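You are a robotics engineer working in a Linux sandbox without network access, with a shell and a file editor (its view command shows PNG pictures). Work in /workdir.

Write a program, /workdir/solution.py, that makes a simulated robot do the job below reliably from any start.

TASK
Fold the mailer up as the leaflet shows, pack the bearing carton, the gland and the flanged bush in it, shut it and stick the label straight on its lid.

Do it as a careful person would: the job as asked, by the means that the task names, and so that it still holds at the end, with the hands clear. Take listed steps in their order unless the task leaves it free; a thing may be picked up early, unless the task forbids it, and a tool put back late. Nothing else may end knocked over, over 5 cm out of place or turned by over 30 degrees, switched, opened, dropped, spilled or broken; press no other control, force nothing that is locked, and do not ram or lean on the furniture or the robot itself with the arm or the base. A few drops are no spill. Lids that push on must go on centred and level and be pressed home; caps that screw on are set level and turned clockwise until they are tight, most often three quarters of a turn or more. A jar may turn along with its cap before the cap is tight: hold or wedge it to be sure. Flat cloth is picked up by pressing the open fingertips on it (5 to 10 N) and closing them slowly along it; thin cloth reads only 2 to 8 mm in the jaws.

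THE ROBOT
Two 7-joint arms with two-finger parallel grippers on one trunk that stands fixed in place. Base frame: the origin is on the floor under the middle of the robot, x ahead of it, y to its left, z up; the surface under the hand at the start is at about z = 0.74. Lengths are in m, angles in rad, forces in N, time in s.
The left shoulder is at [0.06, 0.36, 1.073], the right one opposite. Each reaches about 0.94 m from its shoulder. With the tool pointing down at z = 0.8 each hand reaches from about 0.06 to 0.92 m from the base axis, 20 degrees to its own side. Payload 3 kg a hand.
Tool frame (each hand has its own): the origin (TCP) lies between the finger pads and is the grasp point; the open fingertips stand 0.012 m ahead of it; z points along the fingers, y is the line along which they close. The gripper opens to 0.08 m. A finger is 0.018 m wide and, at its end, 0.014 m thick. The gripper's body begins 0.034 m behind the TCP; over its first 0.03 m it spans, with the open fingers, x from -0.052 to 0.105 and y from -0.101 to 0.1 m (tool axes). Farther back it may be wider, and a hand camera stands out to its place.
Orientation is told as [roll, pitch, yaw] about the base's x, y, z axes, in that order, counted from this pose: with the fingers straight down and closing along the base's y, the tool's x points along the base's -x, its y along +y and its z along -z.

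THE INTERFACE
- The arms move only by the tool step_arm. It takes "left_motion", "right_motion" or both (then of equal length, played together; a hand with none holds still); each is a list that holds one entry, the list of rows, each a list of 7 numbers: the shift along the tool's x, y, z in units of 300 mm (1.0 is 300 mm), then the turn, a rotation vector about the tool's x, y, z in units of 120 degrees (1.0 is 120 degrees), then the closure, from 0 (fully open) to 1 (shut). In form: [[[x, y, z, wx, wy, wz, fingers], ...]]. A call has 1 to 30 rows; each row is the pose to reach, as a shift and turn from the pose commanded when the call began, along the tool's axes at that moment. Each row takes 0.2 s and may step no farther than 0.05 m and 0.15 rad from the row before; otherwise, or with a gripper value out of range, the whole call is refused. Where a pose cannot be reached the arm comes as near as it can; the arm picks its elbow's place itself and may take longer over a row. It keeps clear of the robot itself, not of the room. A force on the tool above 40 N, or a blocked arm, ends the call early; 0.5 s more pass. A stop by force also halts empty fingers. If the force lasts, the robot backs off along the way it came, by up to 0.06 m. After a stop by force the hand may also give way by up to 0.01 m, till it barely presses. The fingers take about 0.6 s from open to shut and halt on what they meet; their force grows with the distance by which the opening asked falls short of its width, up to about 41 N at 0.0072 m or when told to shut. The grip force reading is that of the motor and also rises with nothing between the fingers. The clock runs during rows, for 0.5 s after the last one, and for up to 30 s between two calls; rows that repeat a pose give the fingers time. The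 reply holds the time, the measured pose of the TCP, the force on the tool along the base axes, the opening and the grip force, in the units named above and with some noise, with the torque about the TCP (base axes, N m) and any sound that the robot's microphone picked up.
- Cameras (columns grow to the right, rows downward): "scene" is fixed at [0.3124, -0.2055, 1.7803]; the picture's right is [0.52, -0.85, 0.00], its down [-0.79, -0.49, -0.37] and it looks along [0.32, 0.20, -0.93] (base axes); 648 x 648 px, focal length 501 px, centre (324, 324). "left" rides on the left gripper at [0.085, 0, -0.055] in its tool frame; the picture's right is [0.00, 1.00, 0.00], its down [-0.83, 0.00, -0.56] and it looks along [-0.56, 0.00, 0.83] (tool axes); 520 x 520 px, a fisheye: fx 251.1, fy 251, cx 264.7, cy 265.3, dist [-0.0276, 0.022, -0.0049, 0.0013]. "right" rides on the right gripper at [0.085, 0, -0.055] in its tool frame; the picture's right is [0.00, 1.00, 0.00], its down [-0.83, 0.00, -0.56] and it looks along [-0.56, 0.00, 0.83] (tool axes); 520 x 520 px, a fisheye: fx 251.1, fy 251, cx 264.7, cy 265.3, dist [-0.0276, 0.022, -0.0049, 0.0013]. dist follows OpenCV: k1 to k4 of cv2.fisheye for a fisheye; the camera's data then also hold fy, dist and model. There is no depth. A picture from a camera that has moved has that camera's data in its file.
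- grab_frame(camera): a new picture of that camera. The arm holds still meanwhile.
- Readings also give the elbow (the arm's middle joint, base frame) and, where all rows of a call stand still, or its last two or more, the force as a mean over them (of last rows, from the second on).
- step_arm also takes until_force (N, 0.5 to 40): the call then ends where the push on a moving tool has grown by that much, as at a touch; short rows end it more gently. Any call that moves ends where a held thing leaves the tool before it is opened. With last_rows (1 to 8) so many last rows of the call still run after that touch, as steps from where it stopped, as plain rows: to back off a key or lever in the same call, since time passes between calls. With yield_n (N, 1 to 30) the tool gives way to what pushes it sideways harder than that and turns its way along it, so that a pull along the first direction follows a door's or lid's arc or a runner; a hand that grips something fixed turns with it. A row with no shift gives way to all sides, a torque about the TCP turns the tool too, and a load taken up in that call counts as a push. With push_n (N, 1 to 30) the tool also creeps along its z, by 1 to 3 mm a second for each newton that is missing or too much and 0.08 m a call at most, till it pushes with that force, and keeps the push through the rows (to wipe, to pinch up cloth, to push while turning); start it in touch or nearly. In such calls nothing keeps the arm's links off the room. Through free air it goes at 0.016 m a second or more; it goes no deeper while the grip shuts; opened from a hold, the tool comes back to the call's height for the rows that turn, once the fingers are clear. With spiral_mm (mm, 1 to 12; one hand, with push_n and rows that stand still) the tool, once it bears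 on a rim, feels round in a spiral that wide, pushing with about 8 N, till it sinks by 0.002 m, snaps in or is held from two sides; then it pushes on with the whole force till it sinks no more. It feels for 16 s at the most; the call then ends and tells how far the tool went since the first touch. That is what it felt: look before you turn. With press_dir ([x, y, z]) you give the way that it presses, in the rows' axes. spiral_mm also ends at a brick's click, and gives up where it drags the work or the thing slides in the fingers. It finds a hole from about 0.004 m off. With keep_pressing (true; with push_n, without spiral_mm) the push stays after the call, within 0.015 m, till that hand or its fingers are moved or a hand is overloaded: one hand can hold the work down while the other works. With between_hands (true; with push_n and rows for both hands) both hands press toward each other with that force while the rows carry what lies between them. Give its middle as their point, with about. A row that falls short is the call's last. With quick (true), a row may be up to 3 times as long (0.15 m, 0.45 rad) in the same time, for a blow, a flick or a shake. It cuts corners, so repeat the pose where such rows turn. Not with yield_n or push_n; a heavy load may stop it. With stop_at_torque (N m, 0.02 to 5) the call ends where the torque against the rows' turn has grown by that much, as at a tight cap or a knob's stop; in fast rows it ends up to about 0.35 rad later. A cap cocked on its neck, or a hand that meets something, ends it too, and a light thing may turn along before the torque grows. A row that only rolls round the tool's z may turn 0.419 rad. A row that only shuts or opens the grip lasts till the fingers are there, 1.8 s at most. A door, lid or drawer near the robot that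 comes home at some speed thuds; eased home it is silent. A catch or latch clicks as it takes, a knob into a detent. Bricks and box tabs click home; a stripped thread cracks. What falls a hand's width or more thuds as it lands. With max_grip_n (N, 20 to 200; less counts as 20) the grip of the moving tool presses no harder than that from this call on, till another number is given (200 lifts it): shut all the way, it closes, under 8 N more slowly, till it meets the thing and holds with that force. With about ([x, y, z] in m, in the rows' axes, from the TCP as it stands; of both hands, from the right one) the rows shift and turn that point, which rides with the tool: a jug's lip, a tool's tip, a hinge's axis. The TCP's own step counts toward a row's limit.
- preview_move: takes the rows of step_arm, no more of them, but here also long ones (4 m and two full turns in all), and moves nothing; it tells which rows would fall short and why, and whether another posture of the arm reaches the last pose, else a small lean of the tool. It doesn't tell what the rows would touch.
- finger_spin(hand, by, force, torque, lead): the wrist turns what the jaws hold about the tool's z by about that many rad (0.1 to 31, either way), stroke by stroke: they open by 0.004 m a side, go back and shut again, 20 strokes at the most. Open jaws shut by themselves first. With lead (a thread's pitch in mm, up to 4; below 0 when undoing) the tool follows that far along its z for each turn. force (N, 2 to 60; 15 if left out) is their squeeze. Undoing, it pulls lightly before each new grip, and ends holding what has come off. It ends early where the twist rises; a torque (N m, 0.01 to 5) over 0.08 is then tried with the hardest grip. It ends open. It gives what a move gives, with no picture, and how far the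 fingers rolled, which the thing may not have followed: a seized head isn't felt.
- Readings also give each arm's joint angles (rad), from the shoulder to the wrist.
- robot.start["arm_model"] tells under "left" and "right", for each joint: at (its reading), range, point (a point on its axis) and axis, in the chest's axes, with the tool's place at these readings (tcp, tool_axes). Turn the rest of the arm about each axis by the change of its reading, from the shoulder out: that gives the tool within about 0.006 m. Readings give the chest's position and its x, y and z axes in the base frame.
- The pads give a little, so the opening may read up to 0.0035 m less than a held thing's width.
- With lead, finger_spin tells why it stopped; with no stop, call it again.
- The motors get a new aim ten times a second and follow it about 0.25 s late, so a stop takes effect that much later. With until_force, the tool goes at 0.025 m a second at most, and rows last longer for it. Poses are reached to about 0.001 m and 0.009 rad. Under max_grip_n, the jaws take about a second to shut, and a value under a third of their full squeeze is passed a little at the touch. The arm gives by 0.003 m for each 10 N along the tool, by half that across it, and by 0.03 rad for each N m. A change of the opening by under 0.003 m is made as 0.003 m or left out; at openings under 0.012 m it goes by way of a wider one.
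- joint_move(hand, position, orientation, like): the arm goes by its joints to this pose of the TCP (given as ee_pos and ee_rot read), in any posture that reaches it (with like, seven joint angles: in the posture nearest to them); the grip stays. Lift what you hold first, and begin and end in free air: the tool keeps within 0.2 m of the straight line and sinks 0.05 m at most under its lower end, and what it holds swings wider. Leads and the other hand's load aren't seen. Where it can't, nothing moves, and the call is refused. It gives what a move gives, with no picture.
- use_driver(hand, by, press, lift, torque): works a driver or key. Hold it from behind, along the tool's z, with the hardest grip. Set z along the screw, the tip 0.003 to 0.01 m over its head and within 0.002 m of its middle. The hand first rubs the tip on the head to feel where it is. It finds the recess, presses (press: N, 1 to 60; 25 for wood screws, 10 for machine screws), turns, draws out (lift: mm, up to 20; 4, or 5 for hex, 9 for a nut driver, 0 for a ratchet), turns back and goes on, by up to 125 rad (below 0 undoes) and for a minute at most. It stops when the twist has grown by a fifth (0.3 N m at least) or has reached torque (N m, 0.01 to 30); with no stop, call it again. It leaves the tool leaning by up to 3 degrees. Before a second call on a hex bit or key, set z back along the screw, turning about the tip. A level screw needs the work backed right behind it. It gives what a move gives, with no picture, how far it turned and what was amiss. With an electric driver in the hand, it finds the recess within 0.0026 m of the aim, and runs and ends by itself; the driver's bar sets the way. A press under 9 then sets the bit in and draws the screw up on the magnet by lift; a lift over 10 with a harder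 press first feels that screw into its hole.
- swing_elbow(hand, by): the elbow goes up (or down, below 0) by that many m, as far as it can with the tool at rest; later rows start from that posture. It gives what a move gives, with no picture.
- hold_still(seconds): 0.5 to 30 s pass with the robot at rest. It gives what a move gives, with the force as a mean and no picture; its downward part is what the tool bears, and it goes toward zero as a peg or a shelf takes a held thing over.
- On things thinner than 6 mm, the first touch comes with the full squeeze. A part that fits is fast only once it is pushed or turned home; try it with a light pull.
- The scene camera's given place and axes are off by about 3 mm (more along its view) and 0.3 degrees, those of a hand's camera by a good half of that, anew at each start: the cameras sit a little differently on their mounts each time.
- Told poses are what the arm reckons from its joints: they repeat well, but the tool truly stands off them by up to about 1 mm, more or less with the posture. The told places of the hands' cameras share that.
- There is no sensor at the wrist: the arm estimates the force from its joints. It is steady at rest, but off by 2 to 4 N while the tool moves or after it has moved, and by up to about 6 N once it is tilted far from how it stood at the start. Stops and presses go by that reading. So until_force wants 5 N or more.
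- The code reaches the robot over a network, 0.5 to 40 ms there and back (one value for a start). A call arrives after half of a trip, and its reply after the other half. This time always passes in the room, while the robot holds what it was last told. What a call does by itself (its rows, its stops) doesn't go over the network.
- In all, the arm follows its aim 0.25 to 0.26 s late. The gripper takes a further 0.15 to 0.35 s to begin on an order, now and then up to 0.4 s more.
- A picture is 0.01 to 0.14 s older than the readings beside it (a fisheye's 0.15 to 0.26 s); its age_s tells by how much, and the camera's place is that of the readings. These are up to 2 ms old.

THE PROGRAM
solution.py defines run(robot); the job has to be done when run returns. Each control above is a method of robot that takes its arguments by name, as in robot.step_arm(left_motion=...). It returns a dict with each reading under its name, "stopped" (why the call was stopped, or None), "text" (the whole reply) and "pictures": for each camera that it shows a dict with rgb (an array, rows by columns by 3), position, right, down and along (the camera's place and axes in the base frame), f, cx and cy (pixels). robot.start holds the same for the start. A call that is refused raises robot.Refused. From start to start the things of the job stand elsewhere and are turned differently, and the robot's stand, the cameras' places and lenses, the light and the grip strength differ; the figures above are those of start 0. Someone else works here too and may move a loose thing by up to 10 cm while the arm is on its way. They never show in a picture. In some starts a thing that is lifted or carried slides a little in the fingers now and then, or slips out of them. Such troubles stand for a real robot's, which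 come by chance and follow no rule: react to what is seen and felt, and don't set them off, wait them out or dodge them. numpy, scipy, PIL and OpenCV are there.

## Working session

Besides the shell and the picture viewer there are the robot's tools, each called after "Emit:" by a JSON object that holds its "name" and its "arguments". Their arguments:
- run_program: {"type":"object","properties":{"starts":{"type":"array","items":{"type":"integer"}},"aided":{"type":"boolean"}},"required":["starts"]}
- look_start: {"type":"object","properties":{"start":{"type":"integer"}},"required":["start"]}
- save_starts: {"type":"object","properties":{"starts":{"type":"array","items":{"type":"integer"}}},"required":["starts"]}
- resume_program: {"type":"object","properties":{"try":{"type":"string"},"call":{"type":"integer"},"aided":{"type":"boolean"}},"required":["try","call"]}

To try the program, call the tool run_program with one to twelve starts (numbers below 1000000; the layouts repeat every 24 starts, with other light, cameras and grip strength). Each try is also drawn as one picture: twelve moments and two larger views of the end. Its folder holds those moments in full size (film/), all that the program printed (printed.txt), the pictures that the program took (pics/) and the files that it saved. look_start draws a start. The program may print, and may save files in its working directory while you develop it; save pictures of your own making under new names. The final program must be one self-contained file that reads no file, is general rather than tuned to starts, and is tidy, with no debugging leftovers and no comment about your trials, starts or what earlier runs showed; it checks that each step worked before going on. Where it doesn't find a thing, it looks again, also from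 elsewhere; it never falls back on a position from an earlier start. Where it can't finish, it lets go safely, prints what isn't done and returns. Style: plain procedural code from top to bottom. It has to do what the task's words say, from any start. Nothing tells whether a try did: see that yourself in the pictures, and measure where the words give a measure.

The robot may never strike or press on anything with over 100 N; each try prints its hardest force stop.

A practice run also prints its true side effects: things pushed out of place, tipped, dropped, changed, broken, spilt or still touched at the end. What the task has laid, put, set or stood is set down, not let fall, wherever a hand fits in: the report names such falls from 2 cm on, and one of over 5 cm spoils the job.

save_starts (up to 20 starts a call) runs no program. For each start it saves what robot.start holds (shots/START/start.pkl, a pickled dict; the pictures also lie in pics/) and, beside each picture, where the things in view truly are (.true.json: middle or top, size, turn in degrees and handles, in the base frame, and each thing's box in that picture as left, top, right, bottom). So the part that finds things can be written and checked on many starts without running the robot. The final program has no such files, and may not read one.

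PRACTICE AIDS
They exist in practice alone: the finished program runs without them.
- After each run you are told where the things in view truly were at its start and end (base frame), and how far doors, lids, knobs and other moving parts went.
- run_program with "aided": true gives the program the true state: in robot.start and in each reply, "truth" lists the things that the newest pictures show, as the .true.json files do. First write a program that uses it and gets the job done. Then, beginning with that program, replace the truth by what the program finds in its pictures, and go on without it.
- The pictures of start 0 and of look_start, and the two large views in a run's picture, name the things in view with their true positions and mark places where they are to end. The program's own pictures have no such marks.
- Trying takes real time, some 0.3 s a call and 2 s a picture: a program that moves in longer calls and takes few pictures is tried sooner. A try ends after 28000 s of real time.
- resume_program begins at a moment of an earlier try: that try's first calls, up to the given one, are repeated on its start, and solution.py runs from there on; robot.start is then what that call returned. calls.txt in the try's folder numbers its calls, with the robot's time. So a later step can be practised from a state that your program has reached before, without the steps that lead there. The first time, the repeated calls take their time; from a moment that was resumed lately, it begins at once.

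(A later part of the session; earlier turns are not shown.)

```bash
cd /workdir && cat src/a_motion.py
```

```text
import re
from itertools import product

import numpy as np
import cv2
from scipy.spatial.transform import Rotation as Rot

HANDS = ('left', 'right')
SIDE = {'left': -1, 'right': 1}
OTHER = {'left': 'right', 'right': 'left'}
TABLE = 0.74
UP = np.array([0.0, 0.0, 1.0])
DOWN_POSE = np.diag([-1.0, 1.0, -1.0])
TIP = 12.0          # mm from the TCP to the fingertips
HALF_FINGER = 8.8   # mm, half a finger's width
THICK_FINGER = 14.0
S = {}


class Trouble(Exception):
    """A step that did not work."""


def check(condition, trouble):
    if not condition:
        raise Trouble(trouble)


# ---------------------------------------------------------------- geometry

def sin(a):
    return np.sin(np.radians(a))


def cos(a):
    return np.cos(np.radians(a))


def wrap(a, period=360.0):
    return (a + period / 2) % period - period / 2


def turn(axis, degrees):
    return Rot.from_rotvec(np.asarray(axis, float) * np.radians(degrees)).as_matrix()


def heading(a):
    return np.array([cos(a), sin(a), 0.0])


def place(frame, point):
    """Base position of a point (mm) of a frame (x, y, yaw) that lies on the table."""
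    return np.array([frame[0], frame[1], TABLE]) + np.asarray(point, float) @ turn(UP, frame[2]).T / 1000


def local(frame, position):
    return (np.asarray(position, float) - [frame[0], frame[1], TABLE]) @ turn(UP, frame[2]) * 1000


def tip_pose(frame, point, camera, out=0.0, lean=0.0, back=0.0, gap=0.0, depth=0.0):
    """A waypoint with the fingertips at a point of the frame, or `depth` mm beyond it.

    The hand's camera is on the side of the heading `camera`. The hand leans toward the heading `out`,
    and its axis lies `back` mm that way from the point.
    """
    way = heading(frame[2] + out)
    tilt = turn(np.cross(UP, way), lean)
    rotation = tilt @ turn(UP, frame[2] + camera + 180) @ DOWN_POSE
    return place(frame, point) + tilt @ (UP * (TIP - depth) + way * back) / 1000, rotation, gap


# ---------------------------------------------------------------- moving

def note(reply):
    S['clicks'] += sum(line.count('click') for line in reply['text'].split('\n') if line.startswith('heard'))
    S['last'] = {**S['last'], **{k: v for k, v in reply.items() if k != 'pictures'}}
    return reply


def clicks():
    """How many clicks were heard since this was last asked."""
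    count, S['clicks'] = S['clicks'], 0
    return count


def measured(hand):
    last = S['last']
    return np.array(last[hand + '_ee_pos']), Rot.from_euler('xyz', last[hand + '_ee_rot']).as_matrix() @ DOWN_POSE


def force(hand):
    return np.array(S['last'][hand + '_wrist_force'])


def opening(hand):
    return S['last'][hand + '_finger_gap'] * 1000


def adopt(hand):
    S['aim'][hand] = (*measured(hand), S['aim'][hand][2])
    S['unsure'].add(hand)


def begin(robot):
    S.update(robot=robot, last=dict(robot.start), aim={}, unsure=set(), clicks=0)
    for hand in HANDS:
        S['aim'][hand] = (*measured(hand), min(80.0, opening(hand)))


def rows_of(paths, step, swing):
    """Cuts the hands' waypoints (position, rotation, gap; None keeps a part) into rows of equal number."""
    now = {hand: S['aim'][hand] for hand in paths}
    rows = {hand: [] for hand in paths}
    for waypoints in zip(*paths.values()):
        goal = {hand: tuple(old if new is None else new for old, new in zip(now[hand], waypoint))
                for hand, waypoint in zip(paths, waypoints)}
        spin = {hand: Rot.from_matrix(now[hand][1].T @ goal[hand][1]).as_rotvec() for hand in paths}
        count = max(max(np.linalg.norm(goal[hand][0] - now[hand][0]) * 1000 / step,
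                        np.degrees(np.linalg.norm(spin[hand])) / swing) for hand in paths)
        count = max(1, int(np.ceil(count - 1e-6)))
        for hand in paths:
            (p0, r0, g0), (p1, _, g1) = now[hand], goal[hand]
            for t in np.arange(1, count + 1) / count:
                rows[hand].append((p0 + t * (p1 - p0), r0 @ Rot.from_rotvec(spin[hand] * t).as_matrix(), g0 + t * (g1 - g0)))
        now = goal
    return rows


def encode(origin, rows):
    p0, r0 = origin[:2]
    return [[[*map(float, r0.T @ (p - p0) / 0.3), *map(float, Rot.from_matrix(r0.T @ r).as_rotvec() / np.radians(120)),
              float(np.clip(1 - gap / 80, 0, 1))] for p, r, gap in rows]]


def holds_card(hand):
    return S['aim'][hand][2] == 0 and 1.5 < opening(hand) < 6


def play(paths, step=45.0, swing=8.0, again=2, **options):
    """Moves the hands through their waypoints, at most `step` mm and `swing` degrees a row. Returns why it stopped, or None.

    It carries on where the fingers have only come off something, or a hand that pinches the card felt a jolt.
    """
    rows = rows_of(paths, step, swing)
    resting = {hand: [S['aim'][hand]] for hand in HANDS if hand not in paths}
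    done, total = 0, len(rows[next(iter(paths))])
    while done < total:
        end = done + 1
        while end < min(total, done + 30) and all(
                np.abs(np.array(encode(S['aim'][hand], rows[hand][end:end + 1]))[0, 0, :6]).max() < 0.98 for hand in paths):
            end += 1
        motions = {hand + '_motion': encode(S['aim'][hand], rows[hand][done:end]) for hand in paths}
        reply = note(S['robot'].step_arm(**motions, **options))
        for hand in paths:
            S['aim'][hand] = rows[hand][end - 1]
        stop = reply['stopped'] or ('out of reach' if 'out of reach' in reply['text'] else None)
        if stop:
            report(stop, reply, options)
            overload = 'its limit' in stop
            for hand in HANDS if overload else paths:
                adopt(hand)
            where = re.search(r'row (\d+) \((left|right)', stop)
            if not (again and where and ('left the tool' in stop or overload and holds_card(where[2]))):
                return stop
            if overload and resting:
                play(resting, 3, 2, 0)
            return play({hand: rows[hand][done + int(where[1]) - 1:] for hand in paths}, step, swing, again - 1, **options)
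        done = end
    return None


def move_both(paths, **options):
    stop = play(paths, **options)
    if stop:
        raise Trouble('a move was stopped: %s' % stop)


def move(hand, *waypoints, **options):
    move_both({hand: waypoints}, **options)


def grip(hand, gap, rows=2, **options):
    move(hand, *[(None, None, gap)] * rows, **options)


def let_go(hand, gap):
    grip(hand, gap, 4)


def yaw_of(hand, position, rotation):
    """The hand's yaw (degrees), counted within what its last joint allows at that position."""
    tilt = np.cross(-rotation[:, 2], UP)
    size = np.linalg.norm(tilt)
    upright = turn(tilt / size, np.degrees(np.arctan2(size, -rotation[2, 2]))) @ rotation if size > 1e-6 else rotation
    middle = yaw_middle(hand, position)
    return middle + wrap(np.degrees(np.arctan2(-upright[1, 0], -upright[0, 0])) - middle)


def from_shoulder(hand, position):
    """Level distance (m) and heading of a position from the hand's shoulder."""
    dx, dy = position[0] - 0.06, position[1] + 0.36 * SIDE[hand]
    return np.hypot(dx, dy), np.degrees(np.arctan2(dy, dx))


def yaw_middle(hand, position):
    return from_shoulder(hand, position)[1] + 45 * SIDE[hand]


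def route(hand, goal, height):
    """Waypoints to a goal through free air: up to a height (mm, of the TCP), across, and down."""
    p0, r0, g0 = S['aim'][hand]
    p1, r1, g1 = goal
    z = TABLE + height / 1000
    y0, y1 = yaw_of(hand, p0, r0), yaw_of(hand, p1, r1)
    lean0, lean1 = (Rot.from_matrix(r @ (turn(UP, y) @ DOWN_POSE).T).as_rotvec() for r, y in ((r0, y0), (r1, y1)))
    a, b = (np.array([p[0], p[1], max(p[2], z)]) for p in (p0, p1))
    nearest = min(0.34, from_shoulder(hand, a)[0], from_shoulder(hand, b)[0])
    across = []
    for t in (1 / 3, 2 / 3, 1):
        reach, azimuth = from_shoulder(hand, a + t * (b - a))
        across.append((a + t * (b - a) + heading(azimuth) * max(0, nearest - reach),
                       Rot.from_rotvec(lean0 + t * (lean1 - lean0)).as_matrix() @ turn(UP, y0 + t * (y1 - y0)) @ DOWN_POSE, g1))
    return [(a, r0, g0)] + across + [goal]


def travel_both(goals, height=130):
    """Goes to poses in free air. After a stop, that is where the hand's aim is read anew."""
    move_both({hand: route(hand, goal, height) for hand, goal in goals.items()})
    for hand in S['unsure'] & set(goals):
        adopt(hand)
        move(hand, goals[hand])
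        S['unsure'].discard(hand)


def travel(hand, goal, height=130):
    travel_both({hand: goal}, height)


def raised(waypoint, mm):
    return waypoint[0] + UP * mm / 1000, waypoint[1], waypoint[2]
```

```bash
cd /workdir && cat src/a_see.py
```

```text
# ---------------------------------------------------------------- seeing

MOUNT_SPREAD = np.array([1.8, 1.8, 2.2, 0.2, 0.2, 0.2])     # mm and degrees that a camera may sit off its told place
WINDOW = np.ones((7, 7), np.uint8)


def sorted_picture(hand, picture):
    """The picture with its pixels sorted by colour. The table's wood sets the white balance."""
    red, green, blue = cv2.split(cv2.GaussianBlur(picture['rgb'].astype(np.float32), (0, 0), 0.7))
    rows, columns = np.indices(red.shape) - np.array([picture['cy'], picture['cx']])[:, None, None]
    usable = (np.hypot(rows, columns) < 272) & (rows < 168 - 0.0011 * columns ** 2)
    tint, flush = (blue - red) / (blue + red + 12), (red - green) / (red + green + 12)
    light = (red + green + blue) / 3
    table = usable & (tint < -0.15) & (tint > -0.42) & (flush < 0.2) & (light > 50)
    tint, flush, light = tint - np.median(tint[table]) - 0.28, flush - np.median(flush[table]) + 0.1, light / np.median(light[table])
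    grey = usable & (np.abs(tint) < 0.15)
    return dict(picture, hand=hand, tint=tint, flush=flush, yellow=-tint - flush - 0.18, light=light, blueness=blue - red,
                blue=usable & (tint > 0.22), wood=usable & (np.abs(tint + 0.29) < 0.12) & (flush < 0.2),
                white=grey & (light > 1.25), dark=grey & (light < 0.85))


def take_pictures(*hands):
    note(S['robot'].hold_still(seconds=0.5))
    return [sorted_picture(hand, note(S['robot'].grab_frame(camera=hand))['pictures'][hand]) for hand in hands]


def project(picture, positions, mount=None):
    """The pixels of positions in a fisheye picture."""
    mount = S['mount'][picture['hand']] if mount is None else mount
    axes = np.array([picture['right'], picture['down'], picture['along']])
    seen = ((positions - picture['position']) @ axes.T - mount[:3] / 1000) @ turn(mount[3:], 1)
    aside = np.hypot(seen[..., 0], seen[..., 1]) + 1e-9
    angle = np.minimum(np.arctan2(aside, seen[..., 2]), 1.6)
    bent = angle * np.polyval([*picture['dist'][::-1], 1], angle ** 2)
    return seen[..., :2] * (bent / aside)[..., None] * (picture['f'], picture['fy']) + (picture['cx'], picture['cy'])


def sample(image, pixels):
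    """An image's values at a two-dimensional array of pixels."""
    return cv2.remap(np.asarray(image, np.float32), np.asarray(pixels, np.float32), None, cv2.INTER_LINEAR)


def covered(picture, faces):
    mask = np.zeros(picture['tint'].shape, np.uint8)
    for face in faces:
        cv2.fillPoly(mask, [np.round(face * 8).astype(np.int32)], 1, shift=3)
    return mask


def edge_image(signal, inside, outside):
    """An image that falls through zero where the inside colour gives way to the outside one."""
    near = cv2.dilate(inside.astype(np.uint8), WINDOW) & cv2.dilate(outside.astype(np.uint8), WINDOW)
    return np.where(near, signal - (cv2.dilate(signal, WINDOW) + cv2.erode(signal, WINDOW)) / 2, np.nan)


def edge_offsets(picture, edges, faces, reach):
    """For the points round some faces: the way out, and how many pixels that way the edge is seen (inf where it is not)."""
    points = np.vstack(faces)
    tangents = np.vstack([(np.roll(face, -1, 0) - np.roll(face, 1, 0)) * np.copysign(1, cv2.contourArea(face.astype(np.float32), True))
                          for face in faces])
    normals = tangents[:, ::-1] * (1, -1) / (np.linalg.norm(tangents, axis=1, keepdims=True) + 1e-9)
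    steps = np.arange(-reach, reach + 0.1, 0.5)
    profile = sample(edges, points[:, None] + steps[:, None] * normals[:, None])
    on_rim = sample(covered(picture, faces), points[:, None] + np.array([[2.5], [5]]) * normals[:, None]).max(axis=1) < 0.3
    falling = (profile[:, :-1] > 0) & (profile[:, 1:] < 0) & on_rim[:, None]
    crossings = np.where(falling, steps[:-1] + 0.5 * profile[:, :-1] / np.maximum(-np.diff(profile), 1e-9), np.inf)
    return normals, crossings[np.arange(len(points)), np.abs(crossings).argmin(axis=1)]


def fit_edges(pictures, edge_images, draw, guess, spread, reaches=(14, 10, 7, 5, 4, 3, 3)):
    """The values, near the guess, for which the faces that `draw` gives for each picture end at that picture's edges."""
    def points(change):
        return np.vstack([np.vstack(faces) for faces in draw(guess + change * spread)])
    change = np.zeros(len(guess))
    for reach in reaches:
        found = [edge_offsets(*entry, reach) for entry in zip(pictures, edge_images, draw(guess + change * spread))]
        normals, offsets = (np.concatenate(part) for part in zip(*found))
        seen, now = np.isfinite(offsets), points(change)
        slopes = np.column_stack([((points(change + step) - now) * normals).sum(axis=1)[seen] * 100 for step in np.eye(len(guess)) / 100])
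        weights = 0.4 / (1 + (4 * offsets[seen] / reach) ** 2)
        change += np.linalg.solve(slopes.T * weights @ slopes + np.eye(len(guess)), slopes.T * weights @ offsets[seen] - change)
    return guess + change * spread


def best_frame(pictures, marks, around, reach, turns, stride):
    """The frame, within `reach` m and `turns` degrees of another, at which the marks (points, colour) best show their colours."""
    step = np.array([stride, stride, 10])
    span = np.ceil([reach, reach, turns] / step)
    ballots = [(picture, np.float32(picture[colour] * 1.0 - picture['wood']), points) for picture in pictures for points, colour in marks]
    for _ in range(3):
        xs, ys, yaws = (middle + size * np.arange(-count, count + 1) for middle, size, count in zip(around, step, span))
        shifts = np.array([(x, y, 0) for x in xs for y in ys])
        votes = np.array([sum(sample(image, project(picture, shifts[:, None] + place((0, 0, yaw), points))).sum(axis=1)
                              for picture, image, points in ballots) for yaw in yaws])
        yaw, shift = np.unravel_index(votes.argmax(), votes.shape)
        around, step, span = (*shifts[shift, :2], yaws[yaw]), step / 3, (3, 3, 3)
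    return around


# ---------------------------------------------------------------- seeing the mailer

MID = 1.5           # mm, half the card's thickness
# Each panel of the flat blank: the panel that it hangs on, and its corners (mm), counter-clockwise from its crease.
MIDDLE_PANELS = {
    'floor': (None, [(-98.3, -59), (98.3, -59), (98.3, 59), (-98.3, 59)]),
    'front wall': ('floor', [(95, -59), (-95, -59), (-95, -123.5), (-11, -123.5), (-7, -114), (7, -114), (11, -123.5), (95, -123.5)]),
    'back wall': ('floor', [(-95, 59), (95, 59), (95, 124.1), (-95, 124.1)]),
    'lid': ('back wall', [(-87, 124.1), (87, 124.1), (87, 238.7), (-87, 238.7)]),
    'tuck': ('lid', [(-82.5, 238.7), (82.5, 238.7), (82.5, 279), (77, 291.5), (64, 297), (-64, 297), (-77, 291.5), (-82.5, 279)])}
SIDE_PANELS = {
    'front ear': ('front wall', [(94.9, -61), (94.9, -120), (125, -120), (149.5, -106), (149.5, -61)]),
    'back ear': ('back wall', [(94.9, 120), (94.9, 61), (149.5, 61), (149.5, 106), (125, 120)]),
    'outer wall': ('floor', [(98.3, 59.5), (98.3, -59.5), (163.3, -59.5), (163.3, 59.5)]),
    'wall top': ('outer wall', [(163.3, 55.5), (163.3, -55.5), (170, -55.5), (170, 55.5)]),
    'inner wall': ('wall top', [(170, 55.5), (170, -55.5), (232.5, -52.5), (232.5, 52.5)]),
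    'wing': ('lid', [(87, 232), (87, 127), (105, 133), (120, 146), (142, 175), (142, 211.5)])}


def dense(polygon, spacing):
    corners = np.asarray(polygon, float)
    rim = np.vstack([np.linspace(a, b, max(1, int(np.ceil(np.linalg.norm(b - a) / spacing))), endpoint=False)
                     for a, b in zip(corners, np.roll(corners, -1, axis=0))])
    return np.column_stack([rim, np.zeros(len(rim))])


def all_panels():
    """For each panel: the one that it hangs on, a point of its crease, the crease's direction and the panel's rim."""
    outlines = dict(MIDDLE_PANELS)
    for hand in HANDS:
        for name, (parent, corners) in SIDE_PANELS.items():
            own = corners if hand == 'right' else [(-x, y) for x, y in corners[1::-1] + corners[:1:-1]]
            outlines[hand + ' ' + name] = (parent if parent in MIDDLE_PANELS else hand + ' ' + parent, own)
    rims = {name: (parent, dense(corners, 6) + UP * MID) for name, (parent, corners) in outlines.items()}
    return {name: (parent, rim[0], (rim[1] - rim[0]) / np.linalg.norm(rim[1] - rim[0]), rim) for name, (parent, rim) in rims.items()}


PANELS = all_panels()
OUTLINE = np.vstack([rim for *_, rim in PANELS.values()])[::4]


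def folded(angles):
    """Each panel's rim and normal in the mailer's frame, for the angles of the creases that are not flat."""
    poses = {None: (np.eye(3), np.zeros(3))}
    for name, (parent, pivot, axis, _) in PANELS.items():
        rotation, shift = poses[parent]
        fold = turn(axis, angles[name]) if name in angles else np.eye(3)
        poses[name] = (rotation @ fold, shift + rotation @ (pivot - fold @ pivot))
    return [(rim @ poses[name][0].T + poses[name][1], poses[name][0][:, 2]) for name, (*_, rim) in PANELS.items()]


def mailer_faces(picture, frame, angles, mount=None):
    """The panels' faces that are turned to the camera, in pixels."""
    eye = local(frame, picture['position'])
    faces = [rim + normal * MID * np.clip((eye - rim[0]) @ normal / 10, -1, 1) for rim, normal in folded(angles)]
    return np.split(project(picture, place(frame, np.vstack(faces)), mount), np.cumsum([len(face) for face in faces[:-1]]))


def card_edges(pictures):
    return [edge_image(picture['blueness'], picture['blue'], picture['wood']) for picture in pictures]


def search_mailer(pictures, angles, around, reach, turns):
    points = np.vstack([(rim + share * (rim.mean(axis=0) - rim))[::7] for rim, _ in folded(angles) for share in (0.08, 0.55)])
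    return best_frame(pictures, [(points, 'blue')], around, reach, turns, 0.024)


def fit_mailer(pictures, frame, angles):
    """The mailer's frame and the angles of its folded creases."""
    def draw(values):
        return [mailer_faces(picture, values[:3], dict(zip(angles, values[3:]))) for picture in pictures]
    values = fit_edges(pictures, card_edges(pictures), draw, np.array([*frame, *angles.values()], float), np.array([0.01, 0.01, 4] + [4] * len(angles)))
    return tuple(values[:3]), dict(zip(angles, values[3:]))


def fit_cameras(pictures, frame):
    """Finds how the hands' cameras really sit, from views of the flat blank. Returns its frame."""
    def draw(values):
        return [mailer_faces(picture, values[:3], {}, values[3:].reshape(2, 6)[HANDS.index(picture['hand'])]) for picture in pictures]
    values = fit_edges(pictures, card_edges(pictures), draw, np.r_[frame, np.zeros(12)], np.r_[0.01, 0.01, 4, MOUNT_SPREAD, MOUNT_SPREAD])
    S['mount'] = dict(zip(HANDS, values[3:].reshape(2, 6)))
    return tuple(values[:3])


def misfit(pictures, frame, angles):
    """The share of the mailer's picture in which the table shows instead, or card where the table should."""
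    wrong = right = 0
    for picture in pictures:
        mask = covered(picture, mailer_faces(picture, frame, angles))
        flat = covered(picture, mailer_faces(picture, frame, {}))
        wrong += (picture['wood'] & (cv2.erode(mask, WINDOW) > 0)).sum() + (picture['blue'] & (flat > cv2.dilate(mask, WINDOW))).sum()
        right += (picture['blue'] & (mask > 0)).sum()
    return (wrong + 30) / (wrong + right + 30)


# ---------------------------------------------------------------- seeing the table, the parts and the label

MAP_CELL = 2.0      # mm
MAP = np.stack(np.meshgrid(np.arange(0.1, 1.1, MAP_CELL / 1000), np.arange(-0.8, 0.8, MAP_CELL / 1000), [TABLE], indexing='ij'), -1)[:, :, 0]
PART_HEIGHT = {'bearing carton': 10, 'gland': 13, 'flanged bush': 18}     # mm, of what marks a part in a picture
PART_CORNERS = {'bearing carton': 4, 'gland': 6, 'flanged bush': 0}
FEEDER_TOP = 75.3
FEEDER_SIDE = (0.57, -0.42, -90.0)      # the middle of the table's right half
FEEDER_OUTLINE = dense([(-60, -17), (-30, -42), (30, -42), (60, -17), (60, 101), (-60, 101)], 200)
LABEL_OUTLINE = dense([(-30, -40), (30, -40), (30, 40), (-30, 40)], 4) + UP * FEEDER_TOP


def map_cells(positions):
    cells = np.clip(np.round((positions[..., :2] - MAP[0, 0, :2]) * 1000 / MAP_CELL).astype(int), 0, np.array(MAP.shape[:2]) - 1)
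    return cells[..., 0], cells[..., 1]


def paint(image, positions, value):
    cv2.fillConvexPoly(image, cv2.convexHull(np.column_stack(map_cells(positions)[::-1]).astype(np.int32)), value)


def map_table(pictures, frame, label):
    """The table's front edge, and for each cell of the map how far (mm) it lies from the feeder, the leaflet and the table's other rims."""
    seen = np.uint8(sum(sample(picture['wood'], project(picture, MAP)) for picture in pictures) > 0.5)
    front = int(np.median(cv2.erode(seen, WINDOW)[:, np.abs(MAP[0, :, 1]) < 0.5].argmax(axis=0))) - 2
    paint(seen, place(frame, OUTLINE), 1)
    pieces = cv2.connectedComponents(cv2.morphologyEx(seen, cv2.MORPH_OPEN, WINDOW))[1]
    _, holes, sizes, _ = cv2.connectedComponentsWithStats(np.uint8(pieces != pieces[map_cells(place(frame, (0, 0, 0)))]))
    free = np.uint8((holes == 0) | (sizes[holes, cv2.CC_STAT_AREA] * MAP_CELL ** 2 < 7000))
    free[:front + 12] = 1
    paint(free, place(label, FEEDER_OUTLINE), 0)
    return MAP[front, 0, 0], MAP_CELL * (cv2.distanceTransform(free, cv2.DIST_L2, 5) - cv2.distanceTransform(1 - free, cv2.DIST_L2, 5))


def free_room(positions):
    return S['room'][map_cells(positions)].min()


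def find_part(picture, name):
    """How well the best place in a picture looks like the part (about 1), and its frame."""
    pixels = project(picture, MAP + UP * PART_HEIGHT[name] / 1000)
    yellow, light = sample(picture['yellow'], pixels), sample(picture['light'], pixels)
    blue = sample(cv2.dilate(picture['blue'].astype(np.uint8), WINDOW[:5, :5]), pixels)
    strange = np.clip(1 - blue - sample(picture['wood'], pixels), 0, 1)
    pale = np.clip(-(yellow + 0.03) / 0.07, 0, 1) * (1 - blue)
    across, along = np.mgrid[-30:31, -30:31] * MAP_CELL

    def ring(image, inner, outer, corners=0):
        zone = np.clip(np.minimum(np.hypot(across, along) - inner, outer - np.hypot(across, along)) / MAP_CELL + 0.5, 0, 1)
        return cv2.filter2D(image, -1, zone * np.cos(corners * np.arctan2(along, across)) / zone.sum())
    if name == 'bearing carton':
        score = 1.1 * ring(pale, -2, 28) - 2 * ring(strange, 48, 56)
    elif name == 'gland':
        score = 1.2 * (ring(pale, 12, 19) - ring(pale, -2, 9)) - 2 * ring(strange, 32, 40)
    else:
        shade = 1 - ring(light, -2, 9) / (ring(light, 11, 16) + ring(light, 24, 34) + 0.01) * 2
        score = 2 * shade - 2 * ring(np.maximum(pale, blue), -2, 18) - 2 * ring(strange, 32, 40)
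    score = np.where((S['room'] > 15) & (MAP[..., 0] > S['edge']), score, 0)
    peak = np.unravel_index(score.argmax(), score.shape)
    near = np.linalg.norm(MAP - MAP[peak], axis=-1) < 0.012
    middle = np.average(MAP[near], axis=0, weights=np.maximum(score[near] - score[peak] + 0.12, 0))
    corners = PART_CORNERS[name]
    if not corners:
        return score[peak], (*middle[:2], 0.0)
    headings, radii = np.arange(0, 360, 5), np.linspace(0.9, 1.1, 5) * (30 if corners == 4 else 19.5)
    around = middle + (radii[:, None, None] * np.array([heading(a) for a in headings]) + UP * PART_HEIGHT[name]) / 1000
    wave = -sample(np.maximum(picture['yellow'], -0.14), project(picture, around)).sum(axis=0) @ np.exp(1j * corners * np.radians(headings))
    return score[peak], (*middle[:2], np.angle(wave, deg=True) / corners + (45 if corners == 4 else 0))


def find_label(pictures, around, reach):
    """How well the label shows (about 1), and its frame. The feeder lies toward its Y."""
    label = np.vstack([LABEL_OUTLINE[::2] * (share, share, 1) for share in (0.88, 0.4)])
    feeder = np.array([(x, y, FEEDER_TOP) for x in range(-51, 52, 17) for y in range(0, 91, 15) if abs(x) > 40 or y > 50])
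    frame = best_frame(pictures, [(label, 'white'), (feeder, 'dark')], around, reach, 60, 0.009)
    edges = [edge_image(picture['light'], picture['white'], ~picture['white']) for picture in pictures]
    frame = tuple(fit_edges(pictures, edges, lambda values: [[project(picture, place(values, LABEL_OUTLINE))] for picture in pictures],
                            np.array(frame), np.array([0.01, 0.01, 5]), (5, 4, 3, 2, 2)))
    return min(max(sample(picture[colour], project(picture, place(frame, points)[None])).mean() for picture in pictures)
               for points, colour in ((label[:len(label) // 2], 'white'), (feeder, 'dark'))), frame


# ---------------------------------------------------------------- looking

BASE = (0.0, 0.0, 0.0)
GOOD_FIT = 0.02


def look_pose(frame, hand, shift=(0, 0, 0)):
    """The hand high beside the mailer, with its camera over the front wall."""
    return tip_pose(frame, np.add((SIDE[hand] * 180, -10, 220), shift), -90, gap=80)


def rest_pose(hand):
    return tip_pose(BASE, (480, -SIDE[hand] * 430, 230), 180, gap=80)


def square_to_robot(frame):
    return max(0.44, frame[0]), frame[1], -90.0


def apart(a, b):
    """By how many mm two frames differ, at 150 mm from their middle."""
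    return 1000 * np.hypot(a[0] - b[0], a[1] - b[1]) + 150 * abs(np.radians(wrap(a[2] - b[2])))


def see_mailer(hands, folds=None):
    """Finds the mailer, with these creases newly folded, from where the hands are or else from elsewhere. Returns its frame."""
    angles = {**S['angles'], **(folds or {})}
    for shift in (None, (0, 0, 40), (0, 30, 80)):
        if shift:
            travel_both({hand: look_pose(square_to_robot(S['frame']), hand, shift) for hand in hands}, 260)
        pictures = take_pictures(*hands)
        frame, fitted = fit_mailer(pictures, S['frame'], angles)
        if misfit(pictures, frame, fitted) > GOOD_FIT:
            frame, fitted = fit_mailer(pictures, search_mailer(pictures, angles, S['frame'], 0.14, 40), angles)
        pass; frame, fitted, ok = vet(pictures, frame, fitted, angles)
        if misfit(pictures, frame, fitted) < GOOD_FIT or ok:
            S.update(frame=frame, angles=fitted)
            return frame
    raise Trouble('the mailer does not look as it should')


def look(hand, folds=None):
    travel(hand, look_pose(S['frame'], hand), 200)
    return see_mailer([hand], folds)


def see_part(name, pictures=()):
    """Finds a part in the pictures at hand, or else looks for it from high over the table. Returns its frame."""
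    for spot in (None, (470, 330, 280), (600, 330, 280), (470, 160, 300)):
        if spot:
            travel('left', tip_pose(BASE, spot, 180, gap=80), 290)
            pictures = take_pictures('left')
        score, frame = max([find_part(picture, name) for picture in pictures] + [(0, BASE)]); vet_part(pictures, name, score, frame)
        if score > 0.6:
            S['parts'][name] = frame
            return frame
    raise Trouble('the %s was not found' % name)


def see_label(pictures, around, reach):
    for spot in (None, (520, -400, 290), (680, -400, 290)):
        if spot:
            travel('right', tip_pose(BASE, spot, 180, gap=80), 290)
            pictures, around, reach = take_pictures('right'), FEEDER_SIDE, 0.24
        score, frame = find_label(pictures, around, reach); vet_label(pictures, score, frame)
        if score > 0.8:
            S['label'] = frame
            return frame
    raise Trouble('the label was not found')


def survey():
    """Looks the table over from both sides and from above the blank."""
    for _ in range(3):
        S.update(mount={hand: np.zeros(6) for hand in HANDS}, angles={}, parts={})
        travel_both({hand: tip_pose(BASE, (490, -SIDE[hand] * 380, 320), -90 * SIDE[hand], 90 * SIDE[hand], 12, gap=80) for hand in HANDS}, 330)
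        pictures = take_pictures(*HANDS)
        frame = search_mailer(pictures, {}, (0.5, -0.05, 0), 0.24, 180)
        travel_both({hand: look_pose(square_to_robot(frame), hand) for hand in HANDS}, 230)
        pictures += take_pictures(*HANDS)
        S['frame'] = fit_cameras(pictures, search_mailer(pictures, {}, frame, 0.05, 180)); vet(pictures, S['frame'], {}, {})
        if max(misfit(pictures[:2], S['frame'], {}), misfit(pictures[2:], S['frame'], {})) < GOOD_FIT:
            break
    else:
        raise Trouble('the flat mailer was not found')
    S['edge'], S['room'] = map_table(pictures, S['frame'], see_label(pictures[1::2], FEEDER_SIDE, 0.24))
    for name in PART_HEIGHT:
        see_part(name, pictures[::2])
```

```bash
cd /workdir && cat src/b_carry.py
```

```text
# ---------------------------------------------------------------- the flat blank and its surroundings

TURN_POINT = np.array([0.0, 55.0, 0.0])     # middle of the smallest circle round the blank
TRUNK_EDGE = 0.17
PART_RADIUS = {'bearing carton': 36, 'gland': 21, 'flanged bush': 19}
PART_WIDTH = {'bearing carton': 50, 'gland': 36, 'flanged bush': 38}
PART_PERIOD = {'bearing carton': 90, 'gland': 60, 'flanged bush': 30}
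GRASP_HEIGHT = 7.0
HAND_BODY = np.array([(x, y, -0.04) for x in (-0.025, 0.025) for y in (-0.101, 0, 0.101)] + [(0.108, 0, -0.06), (-0.055, 0, -0.06)])


def edge_frame(y):
    """Where the front wall stands out over the table's edge, as far as the robot's stand leaves room for a finger."""
    return S['edge'] + 0.1235 - np.clip(S['edge'] - TRUNK_EDGE - 0.02, 0.007, 0.018), y, -90.0


def work_frame():
    """Where the blank is folded: front wall toward the robot, clear of the leaflet, with room for a hand beside the feeder."""
    hand_room = [(x, y, 0) for x in (260, 310, 360) for y in range(-140, 141, 35)]

    def cost(spot):
        room = min(free_room(place(spot, np.vstack([OUTLINE, hand_room]))), free_room(place(edge_frame(spot[1]), OUTLINE)))
        return 20 * max(0, 16 - room) + 5000 * max(0, S['edge'] + 0.115 - spot[0]) + 1000 * abs(spot[0] - 0.48) + 700 * spot[1]
    return min([(x, y, -90.0) for x in np.arange(0.34, 0.64, 0.005) for y in np.arange(0.09, 0.24, 0.01)], key=cost)


def frames_between(a, b):
    """Frames from a (left out) to b, in short steps, turning about the blank's middle."""
    p, q = place(a, TURN_POINT), place(b, TURN_POINT)
    count = int(max(1, np.ceil(np.linalg.norm(q - p) / 0.015), np.ceil(abs(b[2] - a[2]) / 4)))
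    return [about_middle(p + t * (q - p), a[2] + t * (b[2] - a[2])) for t in np.arange(1, count + 1) / count]


def about_middle(middle, yaw):
    return (*(middle[:2] - (turn(UP, yaw) @ TURN_POINT)[:2] / 1000), yaw)


def on_table(frame):
    """The frame, moved back if need be so that no flap hangs over the table's edge, where it would catch on its way back."""
    return (frame[0] + max(0, S['edge'] + 0.005 - place(frame, OUTLINE)[:, 0].min()), *frame[1:])


def plan_slide(start, goal):
    """The blank's way to the goal: slide, turn and slide, by the turning place that keeps best clear."""
    twist = wrap(goal[2] - start[2])
    if apart(start, goal) < 45:
        return [start] + frames_between(start, (*goal[:2], start[2] + twist))
    ways = []
    for dx, dy, share in product((0, 0.04), (0, -0.04, -0.08, -0.16, 0.04, 0.08), (0, 0.3, 0.6)):
        spot, end = place(goal, TURN_POINT) + (dx, dy, 0), (*goal[:2], start[2] + twist)
        stops = [start] + [on_table(frame) for frame in (about_middle(spot, start[2] + share * twist), about_middle(spot, end[2]), end)]
        way = [start] + [on_table(frame) for a, b in zip(stops, stops[1:]) for frame in frames_between(a, b)]
        room = np.array([free_room(place(frame, OUTLINE)) for frame in way])
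        tight = np.maximum(0, np.minimum(14, room[0] + 3 * np.arange(len(way))) - room)
        ways.append(((tight ** 2).sum() / 5 + 0.2 * len(way) + 30 * max(0, dy), way + frames_between(way[-1], end)))
    return min(ways, key=lambda entry: entry[0])[1]


def corner_pose(frame, side, corner, camera, play_mm=4.0, z=0.0):
    """The shut fingertips in an inside corner of the blank: beside the front ear or the back ear, or in the notch beside the lid."""
    wide, deep = (HALF_FINGER, THICK_FINGER) if camera % 180 == 0 else (THICK_FINGER, HALF_FINGER)
    x, y = {'front': (150.2 + wide + play_mm, -59 - deep - play_mm), 'back': (150.2 + wide + play_mm, 59 + deep + play_mm),
            'notch': (93.5 + 2 * deep + wide + 2 * play_mm, 120 + deep + play_mm)}[corner]
    return tip_pose(frame, (side * x, y, z), camera)


def corner_reach(hand, way, side, corner, camera):
    """For how many frames of the way a hand can stay in that corner."""
    first = yaw_of(hand, *corner_pose(way[0], side, corner, camera)[:2]) - way[0][2]
    for count, frame in enumerate(way):
        position, rotation, _ = corner_pose(frame, side, corner, camera)
        if (abs(first + frame[2] - yaw_middle(hand, position)) > 145 or not 0.325 < from_shoulder(hand, position)[0] < 0.86
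                or free_room(position + HAND_BODY @ rotation.T) < 8):
            return count
    return len(way)


def choose_hold(way):
    """The two opposite corners in which the hands can take the blank farthest along its way, and how far that is."""
    holds = []
    for corners, side in product((('back', 'front'), ('front', 'back'), ('notch', 'notch')), (1, -1)):
        hold = {hand: (SIDE[hand] * side, corner) for hand, corner in zip(HANDS, corners)}
        crossed = [corner_pose(frame, *hold['left'], 0)[0][1] - corner_pose(frame, *hold['right'], 0)[0][1] < 0.04 for frame in way]
        count = (crossed + [True]).index(True)
        for hand in HANDS:
            reach, _, camera = max((corner_reach(hand, way, *hold[hand], camera), -abs(wrap(way[0][2] + camera - 180)), camera)
                                   for camera in (0, 90, 180, 270))
            count, hold[hand] = min(count, reach), (*hold[hand], camera)
        holds.append((count, hold))
    return max(holds, key=lambda entry: entry[0])


def slide_stroke(way):
    """Takes the blank along as much of the way as one hold allows, unless it has moved or a fingertip comes down on it."""
    count, hold = choose_hold(way); log('hold', hold, count, len(way))
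    check(count > 1, 'the hands have no room to slide the mailer')

    def poses(frames, play_mm, z):
        return {hand: [corner_pose(frame, *hold[hand], play_mm, z) for frame in frames] for hand in HANDS}
    travel_both({hand: corner_pose(way[0], *hold[hand], 9, 110) for hand in HANDS})
    if apart(see_mailer(HANDS), way[0]) > 6:
        return
    travel_both({hand: corner_pose(way[0], *hold[hand], 9, 10) for hand in HANDS}, 20)
    if not play(poses(way[:1], 9, 0.4), 3) and all(measured(hand)[0][2] - S['aim'][hand][0][2] < 0.0015 for hand in HANDS):
        stop = play(poses(way[:1], 1, 0.4), 3) or play(poses(way[1:count], 1, 0.4), 16, 4.5); st('slid', way[count - 1])
        S['frame'] = min(way, key=lambda frame: sum(np.linalg.norm(corner_pose(frame, *hold[hand])[0] - measured(hand)[0]) for hand in HANDS))
        if not stop:
            play(poses([way[count - 1]], 5, 0.4), 3)
    move_both({hand: [raised(S['aim'][hand], 130)] for hand in HANDS})
    see_mailer(HANDS)


# ---------------------------------------------------------------- the parts

def part_pose(position, z, grasp, gap):
    camera, lean = grasp
    return tip_pose((position[0], position[1], 0), (0, 0, z), camera, camera + 180, lean, gap=gap)


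def choose_grasp(name):
    """The heading of the hand's camera, and the lean that a part near the left shoulder calls for."""
    part = S['parts'][name]
    reach, azimuth = from_shoulder('left', part)

    def lean(camera):
        return max(0, 0.335 - reach) / 0.0036 / max(0.1, cos(camera - azimuth - 180))

    def cost(camera):
        fingers = [part[:2] + heading(camera + side)[:2] * 0.048 for side in (90, -90)]
        near = min([1000 * np.linalg.norm(finger - other[:2]) - PART_RADIUS[key]
                    for finger in fingers for key, other in S['parts'].items() if key != name] + [16])
        position, rotation, _ = part_pose(part, 0, (camera, 0), 0)
        return abs(wrap(camera - azimuth - 180)) / 20 + max(0, lean(camera) - 30) - near - min(10, free_room(position + HAND_BODY @ rotation.T)) / 2
    camera = min((part[2] + turns for turns in range(0, 360, PART_PERIOD[name])), key=cost)
    return camera, min(38, lean(camera))


def holds_part(name):
    return 20 < opening('left') < PART_WIDTH[name] + 8


def pick_part(name):
    """Takes a part from the table with the left hand, after a last look at it. Returns the grasp."""
    for _ in range(6):
        part, grasp = S['parts'][name], choose_grasp(name)
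        travel('left', part_pose(part, 65, grasp, 80), 100)
        seen = see_part(name, take_pictures('left'))
        twist = wrap(seen[2] - part[2], PART_PERIOD[name])
        if np.hypot(seen[0] - part[0], seen[1] - part[1]) > 0.012 or abs(twist) > 12:
            continue
        grasp = (grasp[0] + twist, grasp[1])
        travel('left', part_pose(seen, 26, grasp, 80), 30)
        if not play({'left': [part_pose(seen, GRASP_HEIGHT, grasp, 80)]}, step=4):
            grip('left', 0, 3, max_grip_n=20); st('gripped ' + name, S['frame'], ['left'])
            if holds_part(name):
                return grasp
            let_go('left', 80)
        move('left', raised(S['aim']['left'], 55))
    raise Trouble('the %s could not be taken' % name)


def parking_spot(way, name):
    """None if the part is out of the blank's way and in easy reach, else the nearest free spot that is."""
    cage = [(x, y, 0) for x in (-175, 175) for y in (-90, 90, 140)]
    hand_room = [(x, y, 0) for x in (-260, -300, -340) for y in (-25, 15)] + [(-215, 85, 0), (-260, 85, 0)]
    swept = np.vstack([place(frame, np.vstack([OUTLINE, cage])) for frame in way] + [place(way[-1], hand_room)])[:, :2]

    def clear(spot, margin):
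        return (spot[1] > way[-1][1] + 0.22 and from_shoulder('left', spot)[0] > 0.316 + margin / 1000
                and 1000 * np.linalg.norm(swept - spot, axis=1).min() > PART_RADIUS[name] + margin)
    here = np.array(S['parts'][name][:2])
    if clear(here, 20):
        return None
    spots = [np.array([x, y]) for x in np.arange(S['edge'] + 0.06, 0.82, 0.02) for y in np.arange(0.3, 0.64, 0.02)]
    spots = [spot for spot in spots if free_room(spot) > 50 and free_room(spot + (0.06, 0)) > 50 and from_shoulder('left', spot)[0] < 0.76
             and all(np.linalg.norm(spot - other[:2]) > 0.085 for key, other in S['parts'].items() if key != name) and clear(spot, 34)]
    if not spots:
        raise Trouble('no free spot for the %s' % name)
    return min(spots, key=lambda spot: np.linalg.norm(spot - here))


def park_part(name, spot):
    before = pick_part(name)
    S['parts'][name] = (*spot, 0.0)
    reach, azimuth = from_shoulder('left', spot)
    grasp = (azimuth + 180, before[1])
    travel('left', part_pose(spot, GRASP_HEIGHT + 10, grasp, 0), 42)
    if holds_part(name):
        play({'left': [part_pose(spot, GRASP_HEIGHT + 0.3, grasp, 0)]}, step=2.5); st('parked ' + name, S['frame'], ['left'])
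    let_go('left', 80)
    move('left', raised(S['aim']['left'], 60))
    see_part(name, take_pictures('left'))


def bring_to_edge():
    """Puts aside the parts that lie in the way, and slides the blank till its front wall overhangs the table's edge."""
    S['work'] = work_frame()
    goal = edge_frame(S['work'][1]); log('edge %.3f' % S['edge'], 'work', np.round(S['work'], 3), 'from', np.round(S['frame'], 3))
    for _ in range(14):
        way = plan_slide(S['frame'], goal)
        for name in PART_HEIGHT:
            spot = parking_spot(way + frames_between(way[-1], (*S['work'][:2], way[-1][2])), name)
            if spot is not None:
                travel('right', rest_pose('right'), 200)
                park_part(name, spot)
                break
        else:
            miss = local(goal, place(S['frame'], (PINCH_X, -123.5, 0))) - (PINCH_X, -123.5, 0)
            if abs(miss[0]) < 10 and abs(miss[1]) < 3.5 and abs(wrap(S['frame'][2] - goal[2])) < 3:
                return
            slide_stroke(way)
    raise Trouble('the mailer did not come to the edge')
```

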